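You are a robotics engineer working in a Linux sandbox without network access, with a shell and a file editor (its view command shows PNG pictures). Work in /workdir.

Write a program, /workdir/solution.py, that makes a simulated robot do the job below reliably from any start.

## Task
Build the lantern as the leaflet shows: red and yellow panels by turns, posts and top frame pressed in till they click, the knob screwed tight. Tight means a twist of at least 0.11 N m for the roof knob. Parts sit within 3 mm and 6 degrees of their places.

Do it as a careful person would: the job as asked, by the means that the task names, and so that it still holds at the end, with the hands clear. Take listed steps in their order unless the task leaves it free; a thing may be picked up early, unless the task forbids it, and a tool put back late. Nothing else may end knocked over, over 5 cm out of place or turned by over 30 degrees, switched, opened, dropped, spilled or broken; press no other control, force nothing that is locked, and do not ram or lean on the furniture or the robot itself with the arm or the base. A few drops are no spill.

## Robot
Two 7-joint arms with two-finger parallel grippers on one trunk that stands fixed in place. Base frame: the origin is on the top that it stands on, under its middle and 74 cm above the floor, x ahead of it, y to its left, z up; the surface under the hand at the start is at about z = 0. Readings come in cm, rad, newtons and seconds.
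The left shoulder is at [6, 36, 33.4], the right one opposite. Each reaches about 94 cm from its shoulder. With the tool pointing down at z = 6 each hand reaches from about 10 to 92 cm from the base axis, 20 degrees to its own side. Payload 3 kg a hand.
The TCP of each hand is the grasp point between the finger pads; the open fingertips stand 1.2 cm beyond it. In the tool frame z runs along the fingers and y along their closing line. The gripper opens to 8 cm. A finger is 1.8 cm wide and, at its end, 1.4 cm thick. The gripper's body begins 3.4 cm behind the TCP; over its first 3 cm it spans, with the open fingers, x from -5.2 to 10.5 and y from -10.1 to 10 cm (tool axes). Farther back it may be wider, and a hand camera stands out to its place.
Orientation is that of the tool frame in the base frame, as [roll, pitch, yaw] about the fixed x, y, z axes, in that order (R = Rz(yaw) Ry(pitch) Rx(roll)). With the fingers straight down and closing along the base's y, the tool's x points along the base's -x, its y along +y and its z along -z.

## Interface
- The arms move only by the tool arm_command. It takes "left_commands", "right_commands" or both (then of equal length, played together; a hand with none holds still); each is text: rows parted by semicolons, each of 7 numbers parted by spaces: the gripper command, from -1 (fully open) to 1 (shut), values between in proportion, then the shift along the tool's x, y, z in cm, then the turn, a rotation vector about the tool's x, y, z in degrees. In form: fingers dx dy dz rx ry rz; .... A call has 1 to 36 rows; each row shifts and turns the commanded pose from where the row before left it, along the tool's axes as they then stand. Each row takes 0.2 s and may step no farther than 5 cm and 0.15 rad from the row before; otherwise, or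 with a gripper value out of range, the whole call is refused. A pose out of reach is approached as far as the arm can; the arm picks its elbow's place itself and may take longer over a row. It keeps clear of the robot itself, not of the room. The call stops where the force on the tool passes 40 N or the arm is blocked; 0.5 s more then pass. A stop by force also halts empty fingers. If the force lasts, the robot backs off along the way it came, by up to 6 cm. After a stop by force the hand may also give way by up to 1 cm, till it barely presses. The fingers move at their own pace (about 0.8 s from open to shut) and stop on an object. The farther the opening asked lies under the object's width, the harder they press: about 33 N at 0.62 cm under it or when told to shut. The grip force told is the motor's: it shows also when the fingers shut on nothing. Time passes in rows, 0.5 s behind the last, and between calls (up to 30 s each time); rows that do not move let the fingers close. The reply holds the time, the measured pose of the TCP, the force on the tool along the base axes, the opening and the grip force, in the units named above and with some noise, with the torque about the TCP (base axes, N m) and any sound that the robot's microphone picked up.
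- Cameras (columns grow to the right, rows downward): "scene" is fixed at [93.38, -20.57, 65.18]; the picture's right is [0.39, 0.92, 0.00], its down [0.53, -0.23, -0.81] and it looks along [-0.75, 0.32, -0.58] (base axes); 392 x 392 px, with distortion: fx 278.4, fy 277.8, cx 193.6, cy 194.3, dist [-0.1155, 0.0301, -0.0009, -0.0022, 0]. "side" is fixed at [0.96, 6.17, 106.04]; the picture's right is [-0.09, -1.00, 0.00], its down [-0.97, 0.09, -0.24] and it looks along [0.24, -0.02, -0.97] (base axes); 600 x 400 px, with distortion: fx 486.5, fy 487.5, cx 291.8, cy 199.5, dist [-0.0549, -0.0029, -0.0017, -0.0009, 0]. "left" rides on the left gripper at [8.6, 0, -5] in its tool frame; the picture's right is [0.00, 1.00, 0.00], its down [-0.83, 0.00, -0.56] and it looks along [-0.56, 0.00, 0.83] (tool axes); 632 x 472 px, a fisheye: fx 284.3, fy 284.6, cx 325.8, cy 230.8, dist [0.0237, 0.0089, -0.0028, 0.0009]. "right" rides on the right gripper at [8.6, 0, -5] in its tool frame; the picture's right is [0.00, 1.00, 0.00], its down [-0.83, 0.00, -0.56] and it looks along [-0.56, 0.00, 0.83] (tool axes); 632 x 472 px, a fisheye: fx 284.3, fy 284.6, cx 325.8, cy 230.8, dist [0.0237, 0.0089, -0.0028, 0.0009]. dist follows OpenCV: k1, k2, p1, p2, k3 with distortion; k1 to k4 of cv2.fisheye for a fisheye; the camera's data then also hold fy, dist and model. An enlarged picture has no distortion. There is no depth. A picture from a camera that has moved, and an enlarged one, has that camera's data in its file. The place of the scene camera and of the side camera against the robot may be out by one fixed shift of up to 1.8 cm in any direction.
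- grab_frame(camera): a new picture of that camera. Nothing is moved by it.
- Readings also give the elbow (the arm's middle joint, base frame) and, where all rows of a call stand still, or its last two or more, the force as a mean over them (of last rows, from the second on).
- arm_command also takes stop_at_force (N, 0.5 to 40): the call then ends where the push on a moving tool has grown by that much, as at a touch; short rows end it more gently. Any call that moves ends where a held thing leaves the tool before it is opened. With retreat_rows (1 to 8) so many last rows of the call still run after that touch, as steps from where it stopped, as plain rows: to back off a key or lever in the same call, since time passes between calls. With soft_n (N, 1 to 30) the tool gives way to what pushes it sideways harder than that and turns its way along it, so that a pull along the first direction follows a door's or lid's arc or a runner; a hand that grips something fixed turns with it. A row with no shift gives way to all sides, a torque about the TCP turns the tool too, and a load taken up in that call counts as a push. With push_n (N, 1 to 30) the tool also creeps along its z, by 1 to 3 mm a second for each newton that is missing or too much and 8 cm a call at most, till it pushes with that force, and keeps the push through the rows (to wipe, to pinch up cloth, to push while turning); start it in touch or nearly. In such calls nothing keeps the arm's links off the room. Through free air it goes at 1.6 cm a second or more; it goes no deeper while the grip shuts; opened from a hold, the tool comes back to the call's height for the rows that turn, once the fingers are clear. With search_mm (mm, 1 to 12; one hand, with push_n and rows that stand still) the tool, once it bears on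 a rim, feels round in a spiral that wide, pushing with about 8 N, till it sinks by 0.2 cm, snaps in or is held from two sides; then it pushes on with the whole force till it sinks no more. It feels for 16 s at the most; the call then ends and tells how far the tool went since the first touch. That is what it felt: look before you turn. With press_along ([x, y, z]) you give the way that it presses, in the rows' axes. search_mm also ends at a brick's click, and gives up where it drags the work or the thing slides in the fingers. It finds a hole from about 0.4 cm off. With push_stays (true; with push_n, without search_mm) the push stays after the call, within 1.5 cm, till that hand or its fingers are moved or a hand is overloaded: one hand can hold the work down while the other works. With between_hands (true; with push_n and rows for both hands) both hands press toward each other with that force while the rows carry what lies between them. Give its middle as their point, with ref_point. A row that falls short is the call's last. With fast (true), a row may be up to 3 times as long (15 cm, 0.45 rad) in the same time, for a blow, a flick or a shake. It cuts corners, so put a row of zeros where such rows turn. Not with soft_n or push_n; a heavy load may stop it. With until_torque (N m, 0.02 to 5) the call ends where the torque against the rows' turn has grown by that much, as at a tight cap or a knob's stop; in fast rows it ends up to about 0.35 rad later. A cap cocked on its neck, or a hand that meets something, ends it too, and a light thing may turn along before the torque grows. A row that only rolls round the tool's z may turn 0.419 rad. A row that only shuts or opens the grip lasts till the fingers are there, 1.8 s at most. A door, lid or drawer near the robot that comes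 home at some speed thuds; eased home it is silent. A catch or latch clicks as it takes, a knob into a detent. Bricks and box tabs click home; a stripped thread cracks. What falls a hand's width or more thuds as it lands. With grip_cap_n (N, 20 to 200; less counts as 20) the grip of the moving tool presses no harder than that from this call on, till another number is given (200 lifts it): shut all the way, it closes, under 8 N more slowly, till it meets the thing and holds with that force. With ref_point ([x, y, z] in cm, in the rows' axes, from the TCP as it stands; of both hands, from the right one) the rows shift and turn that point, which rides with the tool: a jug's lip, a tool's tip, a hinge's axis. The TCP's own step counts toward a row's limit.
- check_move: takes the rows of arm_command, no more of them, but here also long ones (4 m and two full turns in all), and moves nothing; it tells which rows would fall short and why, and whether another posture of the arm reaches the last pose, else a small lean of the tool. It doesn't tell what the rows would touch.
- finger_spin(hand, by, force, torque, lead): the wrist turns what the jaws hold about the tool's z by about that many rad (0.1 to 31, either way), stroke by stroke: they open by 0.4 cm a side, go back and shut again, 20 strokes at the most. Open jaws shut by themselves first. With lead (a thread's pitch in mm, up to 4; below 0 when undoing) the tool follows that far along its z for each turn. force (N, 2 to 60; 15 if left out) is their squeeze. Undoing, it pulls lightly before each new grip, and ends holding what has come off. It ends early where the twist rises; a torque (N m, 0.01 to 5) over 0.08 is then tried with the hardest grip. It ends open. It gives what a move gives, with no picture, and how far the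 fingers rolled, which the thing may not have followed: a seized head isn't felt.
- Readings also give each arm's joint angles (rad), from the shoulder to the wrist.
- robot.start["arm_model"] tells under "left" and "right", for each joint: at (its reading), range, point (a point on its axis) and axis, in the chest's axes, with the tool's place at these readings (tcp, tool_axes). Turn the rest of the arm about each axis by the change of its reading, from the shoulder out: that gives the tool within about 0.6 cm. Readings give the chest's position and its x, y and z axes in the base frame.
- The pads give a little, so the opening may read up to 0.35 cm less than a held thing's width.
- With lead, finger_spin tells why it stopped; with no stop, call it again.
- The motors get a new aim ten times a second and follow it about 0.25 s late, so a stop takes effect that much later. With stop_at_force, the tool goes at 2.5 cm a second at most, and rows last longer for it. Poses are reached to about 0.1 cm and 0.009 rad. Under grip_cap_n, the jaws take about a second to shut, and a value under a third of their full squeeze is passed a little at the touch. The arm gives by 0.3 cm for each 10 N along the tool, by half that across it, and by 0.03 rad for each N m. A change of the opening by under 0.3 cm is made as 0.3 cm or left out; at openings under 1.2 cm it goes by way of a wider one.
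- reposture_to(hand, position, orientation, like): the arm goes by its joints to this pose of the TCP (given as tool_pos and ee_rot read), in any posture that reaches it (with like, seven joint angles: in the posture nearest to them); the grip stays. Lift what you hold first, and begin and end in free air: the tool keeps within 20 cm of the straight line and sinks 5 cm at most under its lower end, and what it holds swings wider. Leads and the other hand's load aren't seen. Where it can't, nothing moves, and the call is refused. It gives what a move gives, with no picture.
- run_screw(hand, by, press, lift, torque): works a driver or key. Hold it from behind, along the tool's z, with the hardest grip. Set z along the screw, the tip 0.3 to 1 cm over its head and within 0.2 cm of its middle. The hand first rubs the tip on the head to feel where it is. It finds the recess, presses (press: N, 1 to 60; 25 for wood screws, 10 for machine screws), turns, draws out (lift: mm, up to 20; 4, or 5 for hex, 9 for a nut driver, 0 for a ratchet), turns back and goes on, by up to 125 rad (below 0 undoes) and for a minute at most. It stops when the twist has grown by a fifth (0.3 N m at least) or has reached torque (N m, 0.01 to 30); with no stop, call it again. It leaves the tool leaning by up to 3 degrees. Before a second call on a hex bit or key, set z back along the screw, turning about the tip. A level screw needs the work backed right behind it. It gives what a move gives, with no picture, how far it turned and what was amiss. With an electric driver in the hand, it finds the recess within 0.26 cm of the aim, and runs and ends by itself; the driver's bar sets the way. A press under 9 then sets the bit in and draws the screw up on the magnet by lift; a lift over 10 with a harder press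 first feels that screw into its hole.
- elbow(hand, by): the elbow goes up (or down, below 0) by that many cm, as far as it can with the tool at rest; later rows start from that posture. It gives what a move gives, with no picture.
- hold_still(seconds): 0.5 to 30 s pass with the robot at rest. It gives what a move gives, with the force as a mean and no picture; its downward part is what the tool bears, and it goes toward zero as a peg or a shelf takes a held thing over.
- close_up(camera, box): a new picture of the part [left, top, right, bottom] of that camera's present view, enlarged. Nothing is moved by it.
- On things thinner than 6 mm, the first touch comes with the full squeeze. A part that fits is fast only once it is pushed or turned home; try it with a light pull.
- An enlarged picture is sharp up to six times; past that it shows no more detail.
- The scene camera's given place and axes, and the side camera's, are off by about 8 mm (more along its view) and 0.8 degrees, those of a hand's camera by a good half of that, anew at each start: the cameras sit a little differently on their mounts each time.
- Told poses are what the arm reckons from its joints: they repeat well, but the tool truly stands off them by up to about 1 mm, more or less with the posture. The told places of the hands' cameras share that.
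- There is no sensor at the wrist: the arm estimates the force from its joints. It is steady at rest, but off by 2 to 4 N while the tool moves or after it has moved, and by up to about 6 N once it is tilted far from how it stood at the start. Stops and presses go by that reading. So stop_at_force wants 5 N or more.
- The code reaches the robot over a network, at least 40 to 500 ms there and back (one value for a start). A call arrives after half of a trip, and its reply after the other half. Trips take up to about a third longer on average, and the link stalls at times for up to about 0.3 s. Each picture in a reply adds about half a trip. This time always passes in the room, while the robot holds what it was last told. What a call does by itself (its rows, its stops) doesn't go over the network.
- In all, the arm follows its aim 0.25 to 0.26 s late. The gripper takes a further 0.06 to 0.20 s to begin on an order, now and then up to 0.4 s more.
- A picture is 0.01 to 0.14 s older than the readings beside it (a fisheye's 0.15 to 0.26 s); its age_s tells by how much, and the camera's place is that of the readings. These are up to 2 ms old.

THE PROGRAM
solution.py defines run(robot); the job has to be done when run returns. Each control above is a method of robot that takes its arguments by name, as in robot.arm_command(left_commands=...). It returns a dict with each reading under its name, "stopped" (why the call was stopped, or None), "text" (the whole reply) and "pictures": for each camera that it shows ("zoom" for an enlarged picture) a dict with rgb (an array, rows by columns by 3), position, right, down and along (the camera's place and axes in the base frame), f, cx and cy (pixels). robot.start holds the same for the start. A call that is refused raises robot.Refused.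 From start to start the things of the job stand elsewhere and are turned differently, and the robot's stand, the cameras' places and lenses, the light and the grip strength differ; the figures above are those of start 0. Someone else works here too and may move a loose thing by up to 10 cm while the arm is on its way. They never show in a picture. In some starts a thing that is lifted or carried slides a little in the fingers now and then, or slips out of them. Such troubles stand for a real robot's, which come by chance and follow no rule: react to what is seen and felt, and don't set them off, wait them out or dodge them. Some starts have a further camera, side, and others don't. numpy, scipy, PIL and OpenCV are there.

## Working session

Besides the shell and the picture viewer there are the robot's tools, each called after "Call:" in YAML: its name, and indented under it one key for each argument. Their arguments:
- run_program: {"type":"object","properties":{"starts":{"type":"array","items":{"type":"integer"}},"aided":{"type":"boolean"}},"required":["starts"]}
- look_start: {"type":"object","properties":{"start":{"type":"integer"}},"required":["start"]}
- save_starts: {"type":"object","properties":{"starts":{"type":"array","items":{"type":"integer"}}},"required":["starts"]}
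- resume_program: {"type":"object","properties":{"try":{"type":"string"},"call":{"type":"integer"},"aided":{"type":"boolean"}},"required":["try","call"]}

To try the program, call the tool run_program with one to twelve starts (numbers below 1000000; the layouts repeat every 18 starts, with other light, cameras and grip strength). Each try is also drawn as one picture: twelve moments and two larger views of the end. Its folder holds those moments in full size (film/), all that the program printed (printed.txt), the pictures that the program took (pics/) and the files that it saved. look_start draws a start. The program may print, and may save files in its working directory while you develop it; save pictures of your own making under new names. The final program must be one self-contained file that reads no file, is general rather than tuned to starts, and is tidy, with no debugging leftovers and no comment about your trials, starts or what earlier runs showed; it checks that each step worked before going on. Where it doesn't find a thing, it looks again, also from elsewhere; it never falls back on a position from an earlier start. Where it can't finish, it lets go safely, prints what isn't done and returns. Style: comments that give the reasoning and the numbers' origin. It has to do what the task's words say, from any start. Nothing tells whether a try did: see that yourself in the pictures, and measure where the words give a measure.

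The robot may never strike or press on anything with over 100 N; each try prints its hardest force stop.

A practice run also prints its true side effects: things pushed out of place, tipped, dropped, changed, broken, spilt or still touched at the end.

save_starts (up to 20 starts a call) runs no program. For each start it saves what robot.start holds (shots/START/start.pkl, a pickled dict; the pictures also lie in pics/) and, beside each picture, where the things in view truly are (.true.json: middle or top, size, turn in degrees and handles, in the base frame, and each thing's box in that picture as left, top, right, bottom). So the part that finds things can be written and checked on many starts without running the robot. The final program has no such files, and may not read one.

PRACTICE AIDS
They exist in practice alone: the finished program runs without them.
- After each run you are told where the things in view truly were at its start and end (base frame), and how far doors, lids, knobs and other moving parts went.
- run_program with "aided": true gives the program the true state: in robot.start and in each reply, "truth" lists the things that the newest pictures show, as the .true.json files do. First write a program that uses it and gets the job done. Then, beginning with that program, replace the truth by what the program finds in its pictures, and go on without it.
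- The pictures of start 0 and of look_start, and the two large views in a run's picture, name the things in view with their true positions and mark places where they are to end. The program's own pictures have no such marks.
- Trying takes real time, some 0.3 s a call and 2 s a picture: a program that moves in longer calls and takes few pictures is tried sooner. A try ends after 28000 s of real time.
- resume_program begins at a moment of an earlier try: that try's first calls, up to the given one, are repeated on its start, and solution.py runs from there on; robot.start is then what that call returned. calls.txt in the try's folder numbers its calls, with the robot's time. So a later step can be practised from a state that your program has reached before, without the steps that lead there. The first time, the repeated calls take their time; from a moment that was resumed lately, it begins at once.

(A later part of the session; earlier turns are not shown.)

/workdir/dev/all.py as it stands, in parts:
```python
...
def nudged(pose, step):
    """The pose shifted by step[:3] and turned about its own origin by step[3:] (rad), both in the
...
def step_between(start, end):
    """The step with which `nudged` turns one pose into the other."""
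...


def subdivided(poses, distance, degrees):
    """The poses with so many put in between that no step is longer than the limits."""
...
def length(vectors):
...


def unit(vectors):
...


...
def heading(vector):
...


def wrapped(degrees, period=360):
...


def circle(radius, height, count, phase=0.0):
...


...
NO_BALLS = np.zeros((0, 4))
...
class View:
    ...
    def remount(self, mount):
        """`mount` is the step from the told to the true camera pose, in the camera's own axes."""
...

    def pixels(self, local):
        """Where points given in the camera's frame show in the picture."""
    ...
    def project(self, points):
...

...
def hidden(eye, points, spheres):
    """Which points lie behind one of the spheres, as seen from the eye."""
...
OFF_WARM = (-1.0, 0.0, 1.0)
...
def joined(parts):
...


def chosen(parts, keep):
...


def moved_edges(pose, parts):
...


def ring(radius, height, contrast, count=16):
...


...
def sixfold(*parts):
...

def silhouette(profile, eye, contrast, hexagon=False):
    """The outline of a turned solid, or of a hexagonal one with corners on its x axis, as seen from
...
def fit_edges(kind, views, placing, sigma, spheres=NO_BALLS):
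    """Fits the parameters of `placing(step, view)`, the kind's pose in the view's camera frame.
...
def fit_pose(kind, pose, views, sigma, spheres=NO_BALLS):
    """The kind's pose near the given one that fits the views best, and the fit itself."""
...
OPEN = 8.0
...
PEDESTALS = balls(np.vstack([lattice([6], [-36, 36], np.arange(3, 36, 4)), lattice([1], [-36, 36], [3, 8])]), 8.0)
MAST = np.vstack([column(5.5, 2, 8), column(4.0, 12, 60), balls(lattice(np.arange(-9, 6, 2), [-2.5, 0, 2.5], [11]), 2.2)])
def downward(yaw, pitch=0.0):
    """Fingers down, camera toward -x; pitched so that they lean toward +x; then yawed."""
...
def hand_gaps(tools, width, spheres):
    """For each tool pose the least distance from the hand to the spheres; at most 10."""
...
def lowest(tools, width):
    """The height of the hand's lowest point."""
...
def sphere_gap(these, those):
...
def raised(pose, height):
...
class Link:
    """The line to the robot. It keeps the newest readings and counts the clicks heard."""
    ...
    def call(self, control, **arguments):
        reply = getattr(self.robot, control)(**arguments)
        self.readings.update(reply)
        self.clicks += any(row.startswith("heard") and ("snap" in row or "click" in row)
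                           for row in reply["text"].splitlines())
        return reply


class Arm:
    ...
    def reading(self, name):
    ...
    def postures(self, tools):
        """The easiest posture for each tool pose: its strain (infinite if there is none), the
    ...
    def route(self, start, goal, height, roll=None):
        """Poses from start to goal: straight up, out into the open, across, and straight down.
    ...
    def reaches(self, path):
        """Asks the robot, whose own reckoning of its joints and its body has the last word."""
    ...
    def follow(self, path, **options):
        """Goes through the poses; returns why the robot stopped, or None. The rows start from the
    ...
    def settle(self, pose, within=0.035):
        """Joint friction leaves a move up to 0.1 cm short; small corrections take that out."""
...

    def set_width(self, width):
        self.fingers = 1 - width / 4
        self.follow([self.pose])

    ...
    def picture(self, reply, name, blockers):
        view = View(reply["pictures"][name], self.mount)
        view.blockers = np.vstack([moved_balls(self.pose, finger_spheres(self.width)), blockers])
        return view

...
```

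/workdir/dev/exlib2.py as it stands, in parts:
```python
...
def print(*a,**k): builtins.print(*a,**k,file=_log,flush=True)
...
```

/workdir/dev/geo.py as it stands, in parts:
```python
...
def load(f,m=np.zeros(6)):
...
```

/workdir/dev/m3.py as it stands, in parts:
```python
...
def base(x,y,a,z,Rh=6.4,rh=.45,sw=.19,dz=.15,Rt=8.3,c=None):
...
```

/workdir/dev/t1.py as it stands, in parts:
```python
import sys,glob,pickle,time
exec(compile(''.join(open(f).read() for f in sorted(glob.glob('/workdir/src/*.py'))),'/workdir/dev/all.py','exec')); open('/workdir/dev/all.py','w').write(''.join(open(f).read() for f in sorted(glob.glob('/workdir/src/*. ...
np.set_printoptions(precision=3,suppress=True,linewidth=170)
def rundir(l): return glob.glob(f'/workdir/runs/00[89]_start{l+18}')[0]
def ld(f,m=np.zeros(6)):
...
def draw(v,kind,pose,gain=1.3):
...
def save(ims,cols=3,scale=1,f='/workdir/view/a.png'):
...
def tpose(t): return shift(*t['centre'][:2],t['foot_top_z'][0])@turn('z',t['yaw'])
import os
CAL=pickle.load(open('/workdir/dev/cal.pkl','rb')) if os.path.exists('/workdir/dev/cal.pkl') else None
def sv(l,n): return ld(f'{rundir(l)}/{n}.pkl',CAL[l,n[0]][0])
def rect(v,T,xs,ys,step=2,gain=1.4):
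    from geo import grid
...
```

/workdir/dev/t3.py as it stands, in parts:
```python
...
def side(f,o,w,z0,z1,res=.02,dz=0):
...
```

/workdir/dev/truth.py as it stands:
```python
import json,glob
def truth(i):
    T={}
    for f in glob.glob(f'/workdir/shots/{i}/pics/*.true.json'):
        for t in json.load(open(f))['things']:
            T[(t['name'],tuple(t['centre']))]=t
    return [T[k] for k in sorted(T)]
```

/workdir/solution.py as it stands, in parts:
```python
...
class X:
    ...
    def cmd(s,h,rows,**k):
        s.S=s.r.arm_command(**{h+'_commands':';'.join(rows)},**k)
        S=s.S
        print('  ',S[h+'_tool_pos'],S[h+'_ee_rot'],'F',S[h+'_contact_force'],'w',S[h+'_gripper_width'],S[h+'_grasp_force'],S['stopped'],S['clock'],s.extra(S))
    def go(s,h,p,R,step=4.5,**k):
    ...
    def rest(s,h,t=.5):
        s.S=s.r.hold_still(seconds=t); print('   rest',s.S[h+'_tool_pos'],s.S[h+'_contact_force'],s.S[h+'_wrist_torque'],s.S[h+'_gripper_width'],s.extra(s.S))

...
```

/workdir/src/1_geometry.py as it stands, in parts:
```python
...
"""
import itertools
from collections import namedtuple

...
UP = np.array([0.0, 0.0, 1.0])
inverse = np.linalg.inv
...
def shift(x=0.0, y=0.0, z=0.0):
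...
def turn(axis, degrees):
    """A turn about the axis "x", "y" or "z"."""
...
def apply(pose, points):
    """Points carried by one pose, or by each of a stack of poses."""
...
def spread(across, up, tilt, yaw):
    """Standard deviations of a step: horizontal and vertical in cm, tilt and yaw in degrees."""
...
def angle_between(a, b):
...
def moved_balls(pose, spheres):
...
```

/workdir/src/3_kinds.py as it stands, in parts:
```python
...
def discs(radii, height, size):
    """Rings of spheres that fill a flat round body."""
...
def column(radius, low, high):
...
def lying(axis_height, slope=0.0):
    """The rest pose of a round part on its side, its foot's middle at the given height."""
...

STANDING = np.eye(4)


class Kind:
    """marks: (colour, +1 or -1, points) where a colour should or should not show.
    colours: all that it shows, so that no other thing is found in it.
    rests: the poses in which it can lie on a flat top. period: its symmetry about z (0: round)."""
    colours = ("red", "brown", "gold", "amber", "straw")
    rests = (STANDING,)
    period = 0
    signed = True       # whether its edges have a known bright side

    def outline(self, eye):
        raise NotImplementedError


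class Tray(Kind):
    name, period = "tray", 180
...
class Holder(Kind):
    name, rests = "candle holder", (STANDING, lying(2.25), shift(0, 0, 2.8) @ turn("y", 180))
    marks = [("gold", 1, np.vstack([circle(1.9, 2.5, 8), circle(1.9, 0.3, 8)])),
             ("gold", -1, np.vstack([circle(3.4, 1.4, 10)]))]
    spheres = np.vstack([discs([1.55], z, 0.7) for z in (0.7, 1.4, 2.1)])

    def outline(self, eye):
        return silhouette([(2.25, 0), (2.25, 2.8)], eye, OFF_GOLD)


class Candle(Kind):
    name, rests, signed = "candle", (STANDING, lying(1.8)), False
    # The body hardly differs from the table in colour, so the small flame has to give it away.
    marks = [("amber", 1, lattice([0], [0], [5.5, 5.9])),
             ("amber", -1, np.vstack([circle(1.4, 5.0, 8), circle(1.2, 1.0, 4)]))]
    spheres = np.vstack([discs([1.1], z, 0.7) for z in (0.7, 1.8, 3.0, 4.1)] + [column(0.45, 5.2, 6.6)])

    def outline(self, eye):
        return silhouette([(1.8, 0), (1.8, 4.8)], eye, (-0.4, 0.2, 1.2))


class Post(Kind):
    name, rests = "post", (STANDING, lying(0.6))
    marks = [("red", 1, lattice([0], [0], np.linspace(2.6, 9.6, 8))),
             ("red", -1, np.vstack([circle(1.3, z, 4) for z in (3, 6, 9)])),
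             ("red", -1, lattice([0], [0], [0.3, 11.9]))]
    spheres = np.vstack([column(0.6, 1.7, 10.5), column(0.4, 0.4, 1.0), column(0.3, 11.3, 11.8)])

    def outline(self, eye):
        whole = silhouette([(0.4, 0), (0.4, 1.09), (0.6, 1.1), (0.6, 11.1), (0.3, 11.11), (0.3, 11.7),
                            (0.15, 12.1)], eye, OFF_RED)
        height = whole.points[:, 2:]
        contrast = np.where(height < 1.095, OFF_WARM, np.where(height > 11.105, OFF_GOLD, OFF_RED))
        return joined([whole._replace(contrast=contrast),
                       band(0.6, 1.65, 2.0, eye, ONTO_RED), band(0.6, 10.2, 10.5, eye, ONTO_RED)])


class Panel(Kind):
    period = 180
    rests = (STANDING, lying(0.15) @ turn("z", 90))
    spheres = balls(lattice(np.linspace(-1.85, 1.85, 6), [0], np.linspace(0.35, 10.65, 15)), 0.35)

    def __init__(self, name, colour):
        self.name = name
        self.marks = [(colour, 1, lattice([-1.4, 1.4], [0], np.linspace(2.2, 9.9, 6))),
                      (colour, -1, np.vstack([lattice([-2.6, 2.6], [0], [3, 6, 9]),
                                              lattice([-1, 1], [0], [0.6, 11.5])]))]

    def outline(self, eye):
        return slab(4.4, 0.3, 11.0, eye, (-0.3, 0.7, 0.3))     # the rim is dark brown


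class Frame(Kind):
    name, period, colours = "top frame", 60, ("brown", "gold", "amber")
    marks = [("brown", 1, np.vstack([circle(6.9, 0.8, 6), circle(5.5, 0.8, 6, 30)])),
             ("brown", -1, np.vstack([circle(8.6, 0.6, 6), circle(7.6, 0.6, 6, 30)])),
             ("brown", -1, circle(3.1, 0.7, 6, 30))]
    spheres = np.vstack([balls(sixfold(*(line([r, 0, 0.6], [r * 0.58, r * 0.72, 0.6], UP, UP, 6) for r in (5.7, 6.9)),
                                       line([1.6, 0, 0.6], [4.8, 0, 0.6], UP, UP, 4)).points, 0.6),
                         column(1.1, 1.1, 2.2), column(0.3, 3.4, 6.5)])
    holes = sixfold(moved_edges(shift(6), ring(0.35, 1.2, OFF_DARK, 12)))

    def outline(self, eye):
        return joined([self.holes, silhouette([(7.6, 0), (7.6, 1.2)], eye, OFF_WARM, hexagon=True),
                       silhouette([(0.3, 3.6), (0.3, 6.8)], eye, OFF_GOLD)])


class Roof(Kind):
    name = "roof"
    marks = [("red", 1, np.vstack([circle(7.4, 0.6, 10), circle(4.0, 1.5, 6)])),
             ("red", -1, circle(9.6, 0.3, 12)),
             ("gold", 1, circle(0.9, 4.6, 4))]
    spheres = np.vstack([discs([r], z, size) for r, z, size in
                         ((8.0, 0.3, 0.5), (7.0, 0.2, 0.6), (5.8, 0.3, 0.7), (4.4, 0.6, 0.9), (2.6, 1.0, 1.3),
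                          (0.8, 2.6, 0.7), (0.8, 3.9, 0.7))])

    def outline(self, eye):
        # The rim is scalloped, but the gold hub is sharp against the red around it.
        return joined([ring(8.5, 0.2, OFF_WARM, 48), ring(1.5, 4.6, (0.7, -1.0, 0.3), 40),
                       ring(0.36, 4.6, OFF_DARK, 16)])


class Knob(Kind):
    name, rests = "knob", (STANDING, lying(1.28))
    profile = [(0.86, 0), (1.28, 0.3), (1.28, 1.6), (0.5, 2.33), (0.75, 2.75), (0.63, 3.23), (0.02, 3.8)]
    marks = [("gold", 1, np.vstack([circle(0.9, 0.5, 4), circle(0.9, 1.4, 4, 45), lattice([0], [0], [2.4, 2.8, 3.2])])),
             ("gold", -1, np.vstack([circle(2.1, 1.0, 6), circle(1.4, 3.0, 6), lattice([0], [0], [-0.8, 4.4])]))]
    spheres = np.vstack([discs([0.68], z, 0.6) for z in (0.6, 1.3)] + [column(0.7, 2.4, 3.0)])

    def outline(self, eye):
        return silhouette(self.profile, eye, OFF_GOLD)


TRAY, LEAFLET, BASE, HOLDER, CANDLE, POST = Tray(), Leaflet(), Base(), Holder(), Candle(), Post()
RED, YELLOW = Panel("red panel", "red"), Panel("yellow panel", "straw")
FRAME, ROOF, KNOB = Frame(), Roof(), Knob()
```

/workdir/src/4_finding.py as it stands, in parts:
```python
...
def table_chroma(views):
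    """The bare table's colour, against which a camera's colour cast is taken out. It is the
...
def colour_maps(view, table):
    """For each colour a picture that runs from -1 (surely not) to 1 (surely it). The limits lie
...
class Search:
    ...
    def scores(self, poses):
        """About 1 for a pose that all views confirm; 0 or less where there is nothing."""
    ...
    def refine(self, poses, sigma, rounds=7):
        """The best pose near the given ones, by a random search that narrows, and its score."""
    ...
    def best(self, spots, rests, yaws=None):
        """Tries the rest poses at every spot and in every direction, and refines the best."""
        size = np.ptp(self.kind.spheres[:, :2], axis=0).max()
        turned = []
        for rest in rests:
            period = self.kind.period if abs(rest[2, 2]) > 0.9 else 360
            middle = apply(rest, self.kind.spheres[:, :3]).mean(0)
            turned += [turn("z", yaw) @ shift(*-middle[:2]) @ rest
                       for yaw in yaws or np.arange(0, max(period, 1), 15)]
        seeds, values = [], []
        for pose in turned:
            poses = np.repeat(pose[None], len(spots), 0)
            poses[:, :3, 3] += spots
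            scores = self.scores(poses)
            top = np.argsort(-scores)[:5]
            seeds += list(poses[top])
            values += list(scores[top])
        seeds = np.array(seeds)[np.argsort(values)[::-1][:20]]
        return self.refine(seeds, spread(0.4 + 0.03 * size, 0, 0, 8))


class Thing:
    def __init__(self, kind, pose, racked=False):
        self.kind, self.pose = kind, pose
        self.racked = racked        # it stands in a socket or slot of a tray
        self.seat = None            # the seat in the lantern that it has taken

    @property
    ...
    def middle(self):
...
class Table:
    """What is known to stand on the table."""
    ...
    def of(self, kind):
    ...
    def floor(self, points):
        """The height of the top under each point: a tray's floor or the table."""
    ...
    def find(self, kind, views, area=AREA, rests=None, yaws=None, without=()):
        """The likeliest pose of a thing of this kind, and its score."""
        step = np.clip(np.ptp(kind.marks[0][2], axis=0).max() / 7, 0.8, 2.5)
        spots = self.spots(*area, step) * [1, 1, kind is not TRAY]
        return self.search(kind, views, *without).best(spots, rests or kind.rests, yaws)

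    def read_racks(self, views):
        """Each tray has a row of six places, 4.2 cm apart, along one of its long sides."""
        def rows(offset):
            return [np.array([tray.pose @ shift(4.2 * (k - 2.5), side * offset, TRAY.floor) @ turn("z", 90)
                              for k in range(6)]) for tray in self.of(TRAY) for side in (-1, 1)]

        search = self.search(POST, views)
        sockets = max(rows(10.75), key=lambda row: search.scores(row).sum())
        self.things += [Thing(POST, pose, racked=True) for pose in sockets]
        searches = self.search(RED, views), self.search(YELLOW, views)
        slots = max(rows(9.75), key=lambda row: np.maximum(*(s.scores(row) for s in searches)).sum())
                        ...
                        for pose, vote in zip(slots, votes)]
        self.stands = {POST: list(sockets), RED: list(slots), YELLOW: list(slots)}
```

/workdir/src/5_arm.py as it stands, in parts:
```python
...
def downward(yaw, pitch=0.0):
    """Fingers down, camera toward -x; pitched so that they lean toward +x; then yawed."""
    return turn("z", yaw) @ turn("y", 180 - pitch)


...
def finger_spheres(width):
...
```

```bash
cd /workdir && python3 - <<'E'
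s=open('/workdir/src/5_arm.py').read()
s=s.replace('''    """Fingers down, camera toward -x; pitched so that they lean toward +x; then yawed."""
    return turn("z", yaw) @ turn("y", 180 - pitch)''','''    """Fingers down and camera toward -x, then pitched so that the camera rises, then yawed."""
    return turn("z", yaw) @ turn("y", 180 + pitch)''')
open('/workdir/src/5_arm.py','w').write(s)
s=open('/workdir/src/4_finding.py').read()
s=s.replace("step = np.clip(np.ptp(kind.marks[0][2], axis=0).max() / 7, 0.8, 2.5)","step = np.clip(np.ptp(kind.marks[0][2], axis=0).max() / 7, 0.5 if kind is CANDLE else 0.9, 2.5)")
s=s.replace("top = np.argsort(-scores)[:5]","top = np.argsort(-scores)[:20]")
s=s.replace('''        self.seat = None            # the seat in the lantern that it has taken
''','''        self.seat = None            # its pose on the base, once it is part of the lantern
        self.known = racked         # its pose is known well enough to choose a grip
        self.set_down = 0           # how often it has been set down for a new grip
''')
open('/workdir/src/4_finding.py','w').write(s)
s=open('/workdir/src/1_geometry.py').read()
s=s.replace("import itertools\n","import heapq\nimport itertools\n")
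open('/workdir/src/1_geometry.py','w').write(s)

s=open('/workdir/src/3_kinds.py').read()
s=s.replace('''STANDING = np.eye(4)

''','''STANDING = np.eye(4)
ALL_ROUND = tuple(range(0, 360, 15))

# A place to take a part: a frame on it with y along the closing line, the part's width there, the
# turns of that frame about the part's axis that are as good, and how much the grip is disliked.
Grip = namedtuple("Grip", "frame width spins cost")

# How a part goes home: how far it sinks from the first touch, the height above its seat from which
# it is aimed, the push (N), and whether it clicks.
Fitting = namedtuple("Fitting", "depth hover force clicks")


def grips(heights, width, spins=ALL_ROUND, cost=0.0):
    """The first height is the best; the others keep the hand farther from what is below."""
    return [Grip(shift(0, 0, height), width, spins, cost + 0.5 * k) for k, height in enumerate(heights)]

''')
s=s.replace('''    spheres = np.vstack([discs([1.55], z, 0.7) for z in (0.7, 1.4, 2.1)])
''','''    spheres = np.vstack([discs([1.55], z, 0.7) for z in (0.7, 1.4, 2.1)])
    grips, fitting = grips([2.7, 3.1], 4.5), Fitting(1.2, 3.0, 8, False)
''')
s=s.replace('''+ [column(0.45, 5.2, 6.6)])
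''','''+ [column(0.45, 5.2, 6.6)])
    grips, fitting = grips([4.2, 4.7], 3.6), Fitting(2.5, 4.5, 8, False)
''')
s=s.replace('''column(0.3, 11.3, 11.8)])
''','''column(0.3, 11.3, 11.8)])
    grips, fitting = grips([10.0, 10.6], 1.2), Fitting(1.1, 3.0, 22, True)      # it snaps at 13 to 15 N
''')
s=s.replace('''np.linspace(0.35, 10.65, 15)), 0.35)
''','''np.linspace(0.35, 10.65, 15)), 0.35)
    # Only a grip on its faces fits between the posts. It is aimed from above their tops.
    grips = grips([9.7, 10.3], 0.3, (0, 180)) + grips([10.3, 11.0], 4.4, (90, 270), 2.0)
    fitting = Fitting(1.2, 13.5, 8, False)
''')
s=s.replace('''    holes = sixfold(moved_edges(shift(6), ring(0.35''','''    grips, fitting = grips([3.7], 2.2), Fitting(1.0, 3.0, 35, True)
    holes = sixfold(moved_edges(shift(6), ring(0.35''')
s=s.replace('''(0.8, 3.9, 0.7))])
''','''(0.8, 3.9, 0.7))])
    grips, fitting = grips([4.75], 3.0), Fitting(3.0, 7.0, 8, False)
''')
s=s.replace('''+ [column(0.7, 2.4, 3.0)])
''','''+ [column(0.7, 2.4, 3.0)])
    # A lying knob can also be taken from foot to tip, where its sides can't be reached.
    grips = grips([1.45, 1.9], 2.55) + [Grip(shift(0, 0, 1.9) @ turn("y", -90) @ turn("z", yaw), 3.8, (0,), 3.0)
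                                        for yaw in (-90, 90)]
    fitting = Fitting(0.36, 2.5, 6, False)
''')
s+='''
# The parts in the leaflet's order, with their seats on the base. The knob's is where its thread starts.
HOLES = [turn("z", 60 * k) @ shift(6, 0, 1.3) for k in range(6)]
SLOTS = [turn("z", 30 + 60 * k) @ shift(5.196, 0, 1.2) @ turn("z", 90) for k in range(6)]
STEPS = [(HOLDER, [shift(0, 0, 1.2)]), (CANDLE, [shift(0, 0, 1.5)]), (POST, HOLES), (RED, SLOTS[0::2]),
         (YELLOW, SLOTS[1::2]), (FRAME, [shift(0, 0, 12.4)]), (ROOF, [shift(0, 0, 13.6)]),
         (KNOB, [shift(0, 0, 18.84)])]


class Lantern(Kind):
    """The base together with the parts that sit on it without play."""
    name = "lantern"

    def __init__(self, parts):
        self.parts = [(BASE, STANDING)] + [(p.kind, p.seat) for p in parts if p.kind in (POST, FRAME, ROOF)]

    def outline(self, eye):
        return joined([moved_edges(seat, kind.outline(apply(inverse(seat), eye[None])[0]))
                       for kind, seat in self.parts])
'''
s=s.replace('''    def outline(self, eye):
        return self.openings
''','''    def outline(self, eye):
        return joined([self.openings, silhouette([(8.5, 0), (8.5, 1.1), (7.85, 1.11), (7.85, 2.3)], eye, OFF_WARM,
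                                                 hexagon=True)])
''')
open('/workdir/src/3_kinds.py','w').write(s)
E
cat > dev/t7.py <<'E'
exec(open('/workdir/dev/t1.py').read())
ml=np.load('/workdir/dev/mount16l.npy'); mr=np.load('/workdir/dev/mount16r.npy')
def L(f):
    v=ld(f'/workdir/runs/{f}.pkl'); v.remount(ml if v.hand=='left' else mr); v.blockers=moved_balls(v.tool,finger_spheres(v.S[v.hand+'_gripper_width'])); return v
TR=pickle.load(open('/workdir/dev/truth.pkl','rb'))[16]
ims=[]
def T(kind,pose,fs,sig,show=1):
    vs=[L(f) for f in fs]; t0=time.time()
    p,f=fit_pose(kind,pose,vs,sig); print(kind.name,fs[0].split('/')[1],p[:3,3],'tilt %.1f'%angle_between(p[:3,2],UP),'share %.2f'%f.share,f.count,'doubt',f.doubt[:3],np.degrees(f.doubt[3:]),'t%.2f'%(time.time()-t0))
    ims.extend(draw(v,kind,p) for v in vs[:show]); return p
R='004_start16/'; sg=spread(.4,.3,2,2)
if sys.argv[0].endswith('t7.py'):
  T(BASE,tpose(TR['lantern base'][0]),[R+'lcal%d'%i for i in range(6)],sg,2)
  T(POST,tpose(TR['lantern post'][5]),[R+'post0',R+'post1'],sg,2)
  T(CANDLE,tpose(TR['battery candle'][0]),[R+'candle0'],spread(.4,.05,1,1))
  T(HOLDER,tpose(TR['candle holder'][0]),[R+'holder0',R+'holder1'],sg)
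  T(ROOF,tpose(TR['lantern roof'][0]),[R+'roof%d'%i for i in (1,0,2,3)],sg,2)
  T(FRAME,shift(43.3,21,.6)@turn('z',32),[R+'frame%d'%i for i in range(4)],sg,2)
  T(YELLOW,tpose(TR['blossom panel'][2]),[R+'panel%d'%i for i in range(3)],sg)
  T(KNOB,shift(26,-25,.6)@turn('z',82)@lying(1.28),[R+'knob0',R+'knob1'],spread(.4,.2,3,10))
  save(ims,4,.7)
E
python3 dev/t7.py
```

```text
base lcal0 [39.128 -0.064  0.008] tilt 0.3 share 0.93 1154 doubt [0.006 0.006 0.009] [0.125 0.12  0.077] t1.31
post post0 [ 48.712 -35.522   0.907] tilt 0.4 share 0.81 153 doubt [0.019 0.046 0.091] [0.321 0.112 2.   ] t0.22
candle candle0 [14.641 24.005  0.011] tilt 0.2 share 0.82 62 doubt [0.051 0.031 0.044] [0.557 0.815 1.   ] t0.04
candle holder holder0 [25.372 -2.596  0.081] tilt 1.4 share 0.80 122 doubt [0.012 0.017 0.016] [0.522 0.374 2.   ] t0.17
roof roof1 [ 42.004 -21.156   0.77 ] tilt 1.2 share 0.69 225 doubt [0.018 0.017 0.011] [0.211 0.19  2.   ] t0.19
top frame frame0 [42.601 21.236  0.587] tilt 0.2 share 0.83 345 doubt [0.014 0.008 0.016] [0.111 0.13  0.104] t0.37
yellow panel panel0 [47.8   36.227  0.45 ] tilt 2.1 share 0.87 149 doubt [0.01  0.06  0.219] [1.081 0.073 0.177] t0.07
knob knob0 [ 25.928 -25.222   2.019] tilt 90.5 share 0.93 124 doubt [0.02  0.006 0.032] [0.741 2.981 0.442] t0.15
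```

View /workdir/view/a.png

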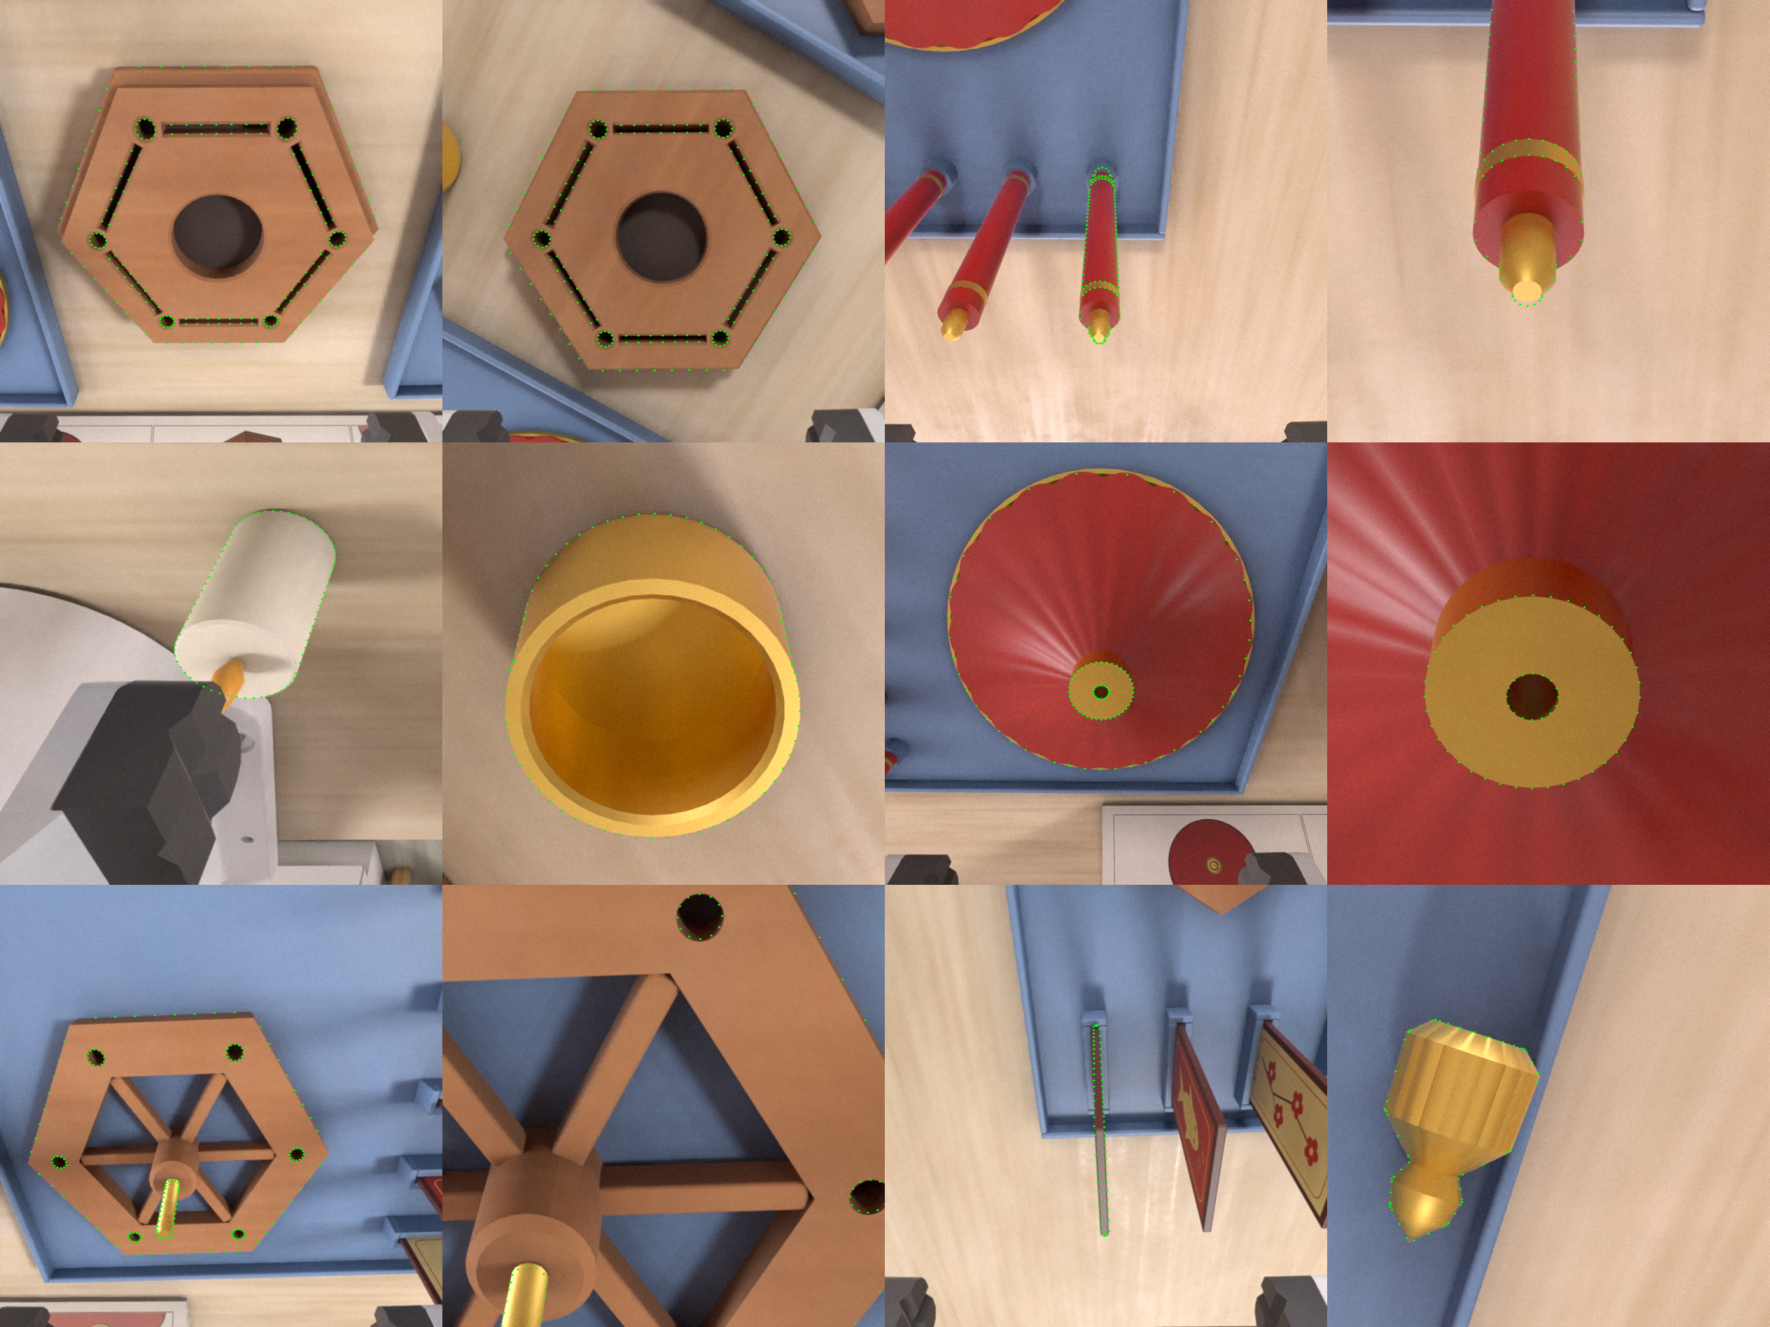

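```bash
cd /workdir && cat > src/6_planner.py <<'E'

# ------------------------------------------------------------------------------------------------
# Choosing arms, grips and routes
# ------------------------------------------------------------------------------------------------

class Unfinished(Exception):
    """The job can't go on."""


class Setback(Exception):
    """A step went wrong, and is to be tried again after a new look."""


# One way to move a part: the arm, the tool's pose at the pick, the part's pose in the tool frame,
# the part's width and the jaws' opening, the part's pose at the goal, and its seat on the base
# (None if it is only set down).
Way = namedtuple("Way", "arm tool hold width opening goal seat")

LOOK_HEIGHT = 7.0       # a part is measured from this far above its grip
FINGER_ROOM = 0.6       # beside the part, for each open finger


def crowding(gap, least, ample):
    """A cost that is 0 with an ample gap, rises to 3 at the least allowed, and is infinite below."""
    return np.where(gap < least, np.inf, 3 * np.clip((ample - gap) / (ample - least), 0, 1) ** 2)


def squared(pose):
    """A lying round part's pose, spun about its own axis till its y is level."""
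    if abs(pose[2, 2]) > 0.9:
        return pose
    level = unit(np.cross(UP, pose[:3, 2]))
    out = pose.copy()
    out[:3, :2] = np.c_[np.cross(level, pose[:3, 2]), level]
    return out


class Planner:
    def __init__(self, arms, table):
        self.arms, self.table = arms, table
        self.busy = set(arms)       # the arms that aren't parked

    def obstacles(self, *without):
        return np.vstack([self.table.spheres(*without), MAST])

    def costs(self, arm, tools, width, obstacles):
        """How awkward each tool pose is; infinite where it can't be taken."""
        costs = np.full(len(tools), np.inf)
        keep = np.flatnonzero((tools[:, 2, 2] < 0.1)
                              & (lowest(tools, width) > self.table.floor(tools[:, :3, 3]) - 0.03))
        if not len(keep):
            return costs
        strain, _, links = arm.postures(tools[keep])
        # The robot keeps its hands about 6 cm away from its pedestals.
        strain += crowding(hand_gaps(tools[keep], width, PEDESTALS), 4.0, 10.0)
        keep, links, strain = (values[np.isfinite(strain)] for values in (keep, links, strain))
        if not len(keep):
            return costs
        tall = np.vstack([obstacles[obstacles[:, 2] > 4], PEDESTALS])
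        room = (cdist(links.reshape(-1, 3), tall[:, :3]) - tall[:, 3]).min(1).reshape(len(keep), -1)
        room = np.minimum(room, links[..., 2] - 1.5).min(1) - 6.0       # the links' radius
        lean = np.arccos(np.clip(-tools[keep, 2, 2], -1, 1))
        costs[keep] = (strain + 1.2 * lean ** 2 + 0.4 * lean + crowding(room, 0.0, 5.0)
                       + crowding(hand_gaps(tools[keep], width, obstacles), 0.15, 1.3))
        return costs

    # ---- routes

    def clear_route(self, arm, start, goal, held=None, hold=None):
        """The lowest route that keeps the hand, and what it holds, 2 cm clear on the way across.
        At 26 cm a held post passes over the standing ones, and the fingers over the knob."""
        obstacles = self.obstacles(held)
        roll = arm.reading("joint angles")[6] if np.allclose(start, arm.pose) else None
        for height in (26, 32, 40):
            path = arm.route(start, goal, height, roll)
            poses = subdivided([start, *path], 3, 10)
            poses = poses[(poses[:, 2, 3] > height - 0.1)
                          & (np.minimum(*(length(poses[:, :2, 3] - end[:2, 3]) for end in (start, goal))) > 0.5)]
            gap = hand_gaps(poses, OPEN, obstacles).min(initial=10)
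            if held is not None:
                gap = min([gap] + [sphere_gap(moved_balls(pose @ hold, held.kind.spheres), obstacles) for pose in poses])
            if gap > 2.0:
                break
        return path

    def use(self, arm):
        """Parks the other arm out at its own side."""
        for other in self.busy - {arm}:
            self.busy.remove(other)
            self.travel(other, shift(32, 64 * other.side, 38) @ downward(45 * other.side))

    def travel(self, arm, goal, held=None, hold=None):
        path = self.clear_route(arm, arm.pose, goal, held, hold)
        stopped = arm.follow(path)
        error = step_between(arm.pose, goal)
        if held is None and not stopped and (length(error[:3]) > 2 or length(error[3:]) > 0.1):
            # The elbow has wandered into a corner; going by the joints in free air undoes that.
            arm.follow([raised(arm.pose, max(0, 38 - arm.pose[2, 3]))])
            arm.reposture(raised(goal, max(0, 38 - goal[2, 3])))
            stopped = arm.follow([goal])
            error = step_between(arm.pose, goal)
        note("travel", arm.name, goal[:3, 3], error, stopped)  #DEV
        if stopped or length(error[:3]) > 2 or length(error[3:]) > 0.1:
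            raise Setback(f"the {arm.name} arm didn't get through")

    def go(self, arm, goal):
        self.use(arm)
        self.busy.add(arm)
        self.travel(arm, goal)

    def first_reachable(self, options):
        """Goes to the cheapest of (cost, arm, tool pose) that the robot can reach; returns the arm."""
        for cost, arm, tool in sorted(options, key=lambda option: option[0])[:12]:
            self.use(arm)
            if np.isfinite(cost) and arm.reaches(self.clear_route(arm, arm.pose, tool)):
                self.go(arm, tool)
                return arm
        raise Setback("no place to look from")

    def go_and_see(self, thing, earlier):
        """Brings a hand camera to where it sees the thing freely, from another side than before."""
        sight = unit(np.array([-0.35, 0.0, 1.0]))       # in the tool frame; it passes the fingers
        near = 16 + np.ptp(thing.spheres[:, :3], axis=0).max()
        tools = np.array([downward(yaw, pitch) for yaw in range(0, 360, 30) for pitch in (-15, 0, 20, 45, 65)] * 2)
        distances = np.repeat([near, near + 10], len(tools) // 2)
        eyes = thing.middle - distances[:, None] * (tools[:, :3, :3] @ sight)
        tools[:, :3, 3] = eyes - tools[:, :3, :3] @ self.arms[0].camera[:3, 3]
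        blockers = np.vstack([self.obstacles(thing), PEDESTALS])
        blockers = blockers[length(blockers[:, :3] - thing.middle) < near + 20]
        costs = 0.1 * (distances - near) + 12 * np.array([hidden(eye, thing.spheres[:, :3], blockers).mean() for eye in eyes])
        costs += crowding(hand_gaps(tools, OPEN, self.obstacles()), 2.5, 5.0)
        for view in earlier:
            costs += [0.15 * max(0, 40 - angle_between(eye - thing.middle, view.eye - thing.middle)) for eye in eyes]
        options = []
        for arm in self.arms:
            total = costs + self.costs(arm, tools, OPEN, self.obstacles()) + (arm not in self.busy)
            options += [(cost, arm, tool) for cost, tool in zip(total, tools)]
        return self.first_reachable(options)

    # ---- grips and goals

    def picks(self, thing):
        """Ways to take the thing, with their costs; they have no goal yet."""
        kind, obstacles = thing.kind, self.obstacles(thing)
        pose = thing.pose if kind.period else squared(thing.pose)
        # A light part that lies free turns into line as the jaws close, so they may come askew.
        slews = (0, -15, 15, -30, 30) if kind in (KNOB, POST) and abs(pose[2, 2]) < 0.3 else (0,)
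        found = []
        for grip, slew in itertools.product(kind.grips, slews):
            opening = min(OPEN, max(1.4, grip.width + 2 * FINGER_ROOM + 0.06 * abs(slew)))
            turned = shift(*thing.middle) @ turn("z", slew) @ shift(*-thing.middle) @ pose
            tilts = np.arange(-130, 131, 10)
            tools = np.array([turned @ turn("z", spin) @ grip.frame @ downward(0, tilt)
                              for tilt in tilts for spin in grip.spins])
            # A low part is taken as deep as the top under it lets the fingertips go.
            lift = np.maximum(0, self.table.floor(tools[:, :3, 3]) + 0.15 - lowest(tools, opening))
            tools[:, 2, 3] += np.minimum(lift, 1.05)
            fits = np.flatnonzero((lift < 1.25) & (np.abs(tools[:, 2, 1]) < 0.35) & (tools[:, 2, 2] < 0.1))
            fits = fits[hand_gaps(tools[fits], opening, thing.spheres) > 0.1]
            for arm in self.arms if len(fits) else ():
                costs = np.full(len(tools), np.inf)
                costs[fits] = self.costs(arm, tools[fits], opening, obstacles)
                costs += grip.cost + lift + abs(slew) / 12 + 0.3 * (arm not in self.busy)
                for row in np.arange(len(tools)).reshape(len(tilts), -1):
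                    found += [(costs[k], Way(arm, tools[k], inverse(tools[k]) @ turned, grip.width, opening, None, None))
                              for k in row[np.argsort(costs[row])[:4]] if np.isfinite(costs[k])]
        return found

    def goals(self, thing, seats):
        """Where the thing may go, as (cost, pose, seat). Setting it down for a new grip costs extra."""
        kind, base = thing.kind, self.table.of(BASE)[0].pose
        goals = [(0.0, base @ seat, seat) for seat in seats]
        extra = 6.0 + 6 * thing.set_down
        if kind in self.table.stands:
            others = [other.pose[:3, 3] for other in self.table.things if other.racked]
            stands = [stand for stand in self.table.stands[kind]
                      if all(length(stand[:3, 3] - other) > 2 for other in others)]
            # Those farthest from the robot leave the most grips open.
            goals += [(extra + 0.7 * k, stand, None) for k, stand in enumerate(sorted(stands, key=lambda s: -s[0, 3])[:2])]
        for spot in self.free_spots(thing) if kind not in (FRAME, ROOF) else ():
            if kind not in self.table.stands:
                # The knob stands up by itself from 20 degrees; it would tip only from 33.
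                goals += [(extra + lean / 10, shift(*spot) @ shift(0, 0, 0.86 * np.sin(np.radians(lean))) @ turn("z", yaw)
                           @ turn("y", lean), None) for lean in ((0, 10, 20) if kind is KNOB else (0,))
                          for yaw in (range(0, 360, 30) if lean else (0,))]
            if abs(thing.pose[2, 2]) < 0.5:
                goals += [(extra + 6, shift(*spot) @ turn("z", yaw) @ kind.rests[1], None) for yaw in range(0, 360, 30)]
        return goals

    def free_spots(self, thing):
        """The roomiest flat spot before each arm."""
        spots = self.table.spots((28, 47), (-54, 55), 3)
        obstacles = self.obstacles(thing)
        room = (cdist(spots[:, :2], obstacles[:, :2]) - obstacles[:, 3])
        merit = np.minimum(room.min(1), 9) + 0.3 * np.minimum(room[:, obstacles[:, 2] > 3].min(1), 20)
        merit -= 0.05 * length(np.abs(spots[:, :2]) - (40, 25))
        return [spots[np.argmax(np.where(side * spots[:, 1] > 0, merit, -np.inf))] for side in (-1, 1)]

    def places(self, thing, way, goals):
        """The way completed by each of its best goals, with their costs."""
        kind, options = thing.kind, []
        for cost, pose, seat in goals:
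            upright = pose[2, 2] > 0.999
            for spin in range(0, 360, kind.period or 15) if upright else (0, 180):
                spun = turn("z", spin)
                options.append((cost, pose @ spun, None if seat is None else seat @ spun))
        tools = np.array([pose for _, pose, _ in options]) @ inverse(way.hold)
        costs = self.costs(way.arm, tools, max(1.4, way.width + 2 * FINGER_ROOM), self.obstacles(thing))
        costs += [cost for cost, _, _ in options]
        final = np.array([seat is not None for _, _, seat in options])
        if kind is KNOB:
            # It is screwed on by turning about the tool's axis.
            costs[final & (tools[:, 2, 2] > -0.996)] = np.inf
        costs[(np.abs(tools[:, 2, 1]) > 0.2) | (lowest(tools, way.width) < 0.1 + self.table.floor(tools[:, :3, 3]))] = np.inf
        best = [k for group in (final, ~final) for k in np.flatnonzero(group)[np.argsort(costs[group])[:4]]]
        return [(costs[k], way._replace(goal=options[k][1], seat=options[k][2])) for k in best if np.isfinite(costs[k])]

    def delivery(self, thing, way, start):
        """The path from the start to the way's goal."""
        tool = way.goal @ inverse(way.hold)
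        return self.clear_route(way.arm, start, tool, thing, way.hold)

    def choose(self, thing, seats):
        """The cheapest way to move the thing that the robot confirms. Goals are worked out only for
        the picks that come to the front of the queue."""
        goals, order = self.goals(thing, seats), itertools.count()
        queue = [(cost, next(order), way) for cost, way in self.picks(thing)]
        heapq.heapify(queue)
        approaches, checks = {}, 0
        while queue and checks < 60:
            cost, _, way = heapq.heappop(queue)
            if way.goal is None:
                for extra, whole in self.places(thing, way, goals):
                    heapq.heappush(queue, (cost + extra, next(order), whole))
                continue
            arm, key = way.arm, (way.arm.name, way.tool.tobytes())
            if key not in approaches:
                self.use(arm)
                path = self.clear_route(arm, arm.pose, way.tool)
                approaches[key], checks = path if arm.reaches(path) else None, checks + 1
                note(" pick?", round(cost, 1), arm.name, describe(way.tool), approaches[key] is not None, arm.link.readings["text"][:170])  #DEV
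            if approaches[key] is not None:
                checks += 1
                if arm.reaches(approaches[key] + self.delivery(thing, way, way.tool)):
                    note("WAY", round(cost, 1), arm.name, describe(way.tool), "->", describe(way.goal @ inverse(way.hold)), way.seat is not None, way.width)  #DEV
                    return way
                note(" place?", round(cost, 1), describe(way.goal @ inverse(way.hold)), arm.link.readings["text"][:170])  #DEV
        raise Setback(f"no way to take the {thing.kind.name}")

    def choose_again(self, thing, way, seats):
        """A new goal for a thing that has shifted in the fingers."""
        for _, whole in sorted(self.places(thing, way, self.goals(thing, seats)), key=lambda option: option[0]):
            if way.arm.reaches(self.delivery(thing, whole, way.arm.pose)):
                return whole
        return None
E
cat > src/7_job.py <<'E'

# ------------------------------------------------------------------------------------------------
# The job
# ------------------------------------------------------------------------------------------------

SEEN = 0.3          # colour score; true finds reach 0.35 to 0.9
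CONFIRMED = 0.45    # share of edges; true fits reach 0.65 to 0.95

# Tool poses (x, y, z, yaw, pitch) from which the left camera overlooks the table; the right one's
# are their mirror images. The first three are always taken; the others serve a wider search.
OUTLOOKS = [(38, 34, 36, -15, 0), (38, 29, 36, -90, 0), (34, 24, 36, -175, 0),
            (32, 10, 30, -180, 0), (36, 52, 34, -150, 0), (50, 36, 34, 0, 0)]


def around(point, radius):
    return [(middle - radius, middle + radius) for middle in point[:2]]


class Builder:
    def __init__(self, robot):
        self.link, self.table = Link(robot), Table()
        self.arms = [Arm(self.link, "left"), Arm(self.link, "right")]
        self.planner = Planner(self.arms, self.table)
        self.base = None
        self.held = None        # the arm that holds a part, and the part

    # ---- looking

    def robot_parts(self, arm):
        """What of the robot may stand in this arm's pictures, besides its own fingers."""
        return np.vstack([PEDESTALS, MAST] + [other.spheres for other in self.arms if other is not arm])

    def glance(self, arm):
        view = arm.glance(self.robot_parts(arm))
        if arm.table is not None:
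            view.colours = colour_maps(view, arm.table)
        return view

    def zoom(self, arm, spheres, margin=0.5):
        corners = (spheres[:, None, :3] + (spheres[:, None, 3:] + margin) * np.vstack([np.eye(3), -np.eye(3)]))
        view = arm.zoom(corners.reshape(-1, 3), self.robot_parts(arm))
        view.colours = colour_maps(view, arm.table)
        return view

    def measure(self, kind, pose, views, sigma, *without, blockers=NO_BALLS):
        """Fits a pose, leaving out the edges that other things hide."""
        spheres = np.vstack([self.table.spheres(*without), blockers])
        spheres = spheres[length(spheres[:, :3] - pose[:3, 3]) < 30] * [1, 1, 1, 0.85]
        found, fit = fit_pose(kind, pose, views, sigma, spheres)
        overlay(kind, pose, found, fit, views, sigma, spheres)  #DEV
        return found, fit

    def outlook(self, arm, x, y, z, yaw, pitch):
        self.planner.go(arm, shift(x, y * arm.side, z) @ downward(yaw * arm.side, pitch))
        arm.rest()
        return self.glance(arm)

    def survey(self):
        """Finds everything, and calibrates the cameras on the way."""
        for arm in self.arms:
            arm.follow([raised(arm.pose, max(0, 37 - arm.pose[2, 3]))])
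        views = {}
        for arm in self.arms:
            views[arm] = [self.outlook(arm, *place) for place in OUTLOOKS[:3]]
            arm.table = table_chroma(views[arm])
            for view in views[arm]:
                view.colours = colour_maps(view, arm.table)
        every = [view for arm in self.arms for view in views[arm]]
        self.find_large_things(every)
        for arm in reversed(self.arms):
            self.calibrate(arm)
            for view in views[arm]:
                view.remount(arm.mount)
        base = self.base.pose
        self.find_large_things(every)
        self.base.pose = base
        self.table.read_racks(every)
        for kind in (HOLDER, KNOB, CANDLE):
            pose, score = self.table.find(kind, every, rests=kind.rests[:2 if kind is KNOB else 1])
            note("found", kind.name, describe(pose), score)  #DEV
            self.table.things.append(Thing(kind, pose))

    def find_large_things(self, views):
        """The trays lie to either side and the leaflet at the back, all squarely to the robot."""
        self.table.things, square = [], (-10, 0, 10)
        for kind, area, yaws in ((TRAY, [(15, 55), (0, 55)], square), (TRAY, [(15, 55), (-55, 0)], square),
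                                 (LEAFLET, [(50, 90), (-30, 30)], square), (ROOF, Table.AREA, None),
                                 (BASE, Table.AREA, None), (FRAME, Table.AREA, None)):
            pose, score = self.table.find(kind, views, area, kind.rests[:1], yaws)
            note("found", kind.name, describe(pose), score)  #DEV
            if score < SEEN / 2:
                raise Setback(f"the {kind.name} wasn't found")
            self.table.things.append(Thing(kind, pose))
        self.base = self.table.of(BASE)[0]

    def calibrate(self, arm):
        """Finds how the camera truly sits on the hand, from the base seen from four sides.

        The base's height is known. A mount error moves the base's apparent place round with the
        hand's yaw, and the far picture tells an error of angle from one of place."""
        views, apparent = [], []
        for yaw, height, aside in ((-180, 20, (2, 0)), (-90, 14, (0, 0)), (-90, 34, (0, 22)), (0, 17, (-3, 0))):
            x, y = self.base.pose[:2, 3]
            self.planner.go(arm, shift(x + aside[0], y + aside[1] * arm.side, height) @ downward(yaw * arm.side))
            arm.rest()
            view = self.zoom(arm, self.base.spheres, 1.5)
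            pose, _ = self.table.search(BASE, [view], self.base).refine(self.base.pose[None], spread(0.8, 0.5, 0, 3))
            pose, fit = self.measure(BASE, pose, [view], spread(0.4, 0.8, 0.5, 2), self.base)
            if fit.share < CONFIRMED:
                raise Setback("the base isn't where it was seen")
            views.append(view)
            apparent.append(pose)

        def placing(values, view):
            return (inverse(view.told @ nudged(np.eye(4), values[:6]))
                    @ nudged(self.base.pose, [*values[6:8], 0, 0, 0, values[8]]))

        def misses(values):
            holes = circle(6, 2.25, 6)
            return np.concatenate([(view.pixels(apply(placing(values, view), holes)) - view.project(apply(pose, holes))).ravel()
                                   for view, pose in zip(views, apparent)] + [values / doubt])

        doubt = np.r_[spread(0.6, 0.6, 0.5, 0.5), 2, 2, 0.1]
        rough = least_squares(misses, np.zeros(9)).x
        fit = fit_edges(BASE, views, lambda step, view: placing(rough + step, view),
                        np.r_[spread(0.1, 0.1, 0.25, 0.25), 0.1, 0.1, 0.01])
        values = rough + fit.step
        note("mount", arm.name, values, fit.share, fit.doubt)  #DEV
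        if fit.share < 0.65:
            raise Setback("the base moved while the camera was calibrated")
        arm.mount = values[:6]
        self.base.pose = nudged(self.base.pose, [*values[6:8], 0, 0, 0, values[8]])

    def inspect(self, thing):
        """Measures a loose thing from two sides. Returns the whole pictures and whether it is there."""
        kind, wholes, zooms = thing.kind, [], []
        for _ in range(2):
            arm = self.planner.go_and_see(thing, zooms)
            arm.rest()
            wholes.append(self.glance(arm))
            pose, score = self.table.find(kind, wholes, around(thing.middle, 13), without=[thing])
            note("inspect", kind.name, describe(pose), score)  #DEV
            if score < SEEN / 2:
                return wholes, False
            thing.pose = pose
            zooms.append(self.zoom(arm, thing.spheres, 1.5))
        search = self.table.search(kind, zooms, thing)
        level, _ = search.refine(thing.pose[None], spread(0.3, 0, 0, 5))
        pose, fit = self.measure(kind, level, zooms, spread(0.3, 0.08, 0.7, 5), thing)
        if fit.share < 0.7:
            # It may lie on a rim or on another thing.
            askew, _ = search.refine(level[None], spread(0.5, 0.6, 8, 8), 10)
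            pose, fit = max((pose, fit), self.measure(kind, askew, zooms, spread(0.3, 0.3, 4, 4), thing),
                            key=lambda result: result[1].share)
        thing.pose, thing.racked = pose, False
        thing.known = fit.share > CONFIRMED and search.scores(pose[None])[0] > SEEN / 2
        return wholes, thing.known

    def locate(self, thing):
        """Looks where the thing should be, then over the whole table from more and more places."""
        views, places = [], [(arm, place) for place in OUTLOOKS for arm in self.arms]
        places.sort(key=lambda entry: entry[0].side * thing.middle[1] < 0)
        while True:
            wholes, there = self.inspect(thing)
            if there:
                return
            views += wholes
            score = 0
            while score < SEEN:
                if not places:
                    raise Unfinished(f"the {thing.kind.name} can't be found")
                views += [self.outlook(arm, *place) for arm, place in places[:3]]
                del places[:3]
                thing.pose, score = self.table.find(thing.kind, views, without=[thing])
                note("search", thing.kind.name, describe(thing.pose), score)  #DEV

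    def seated(self):
        return [thing for thing in self.table.things if thing.seat is not None]

    def move_lantern(self, pose):
        self.base.pose = pose
        for thing in self.seated():
            thing.pose = pose @ thing.seat

    def sight_lantern(self, arm, held, blockers):
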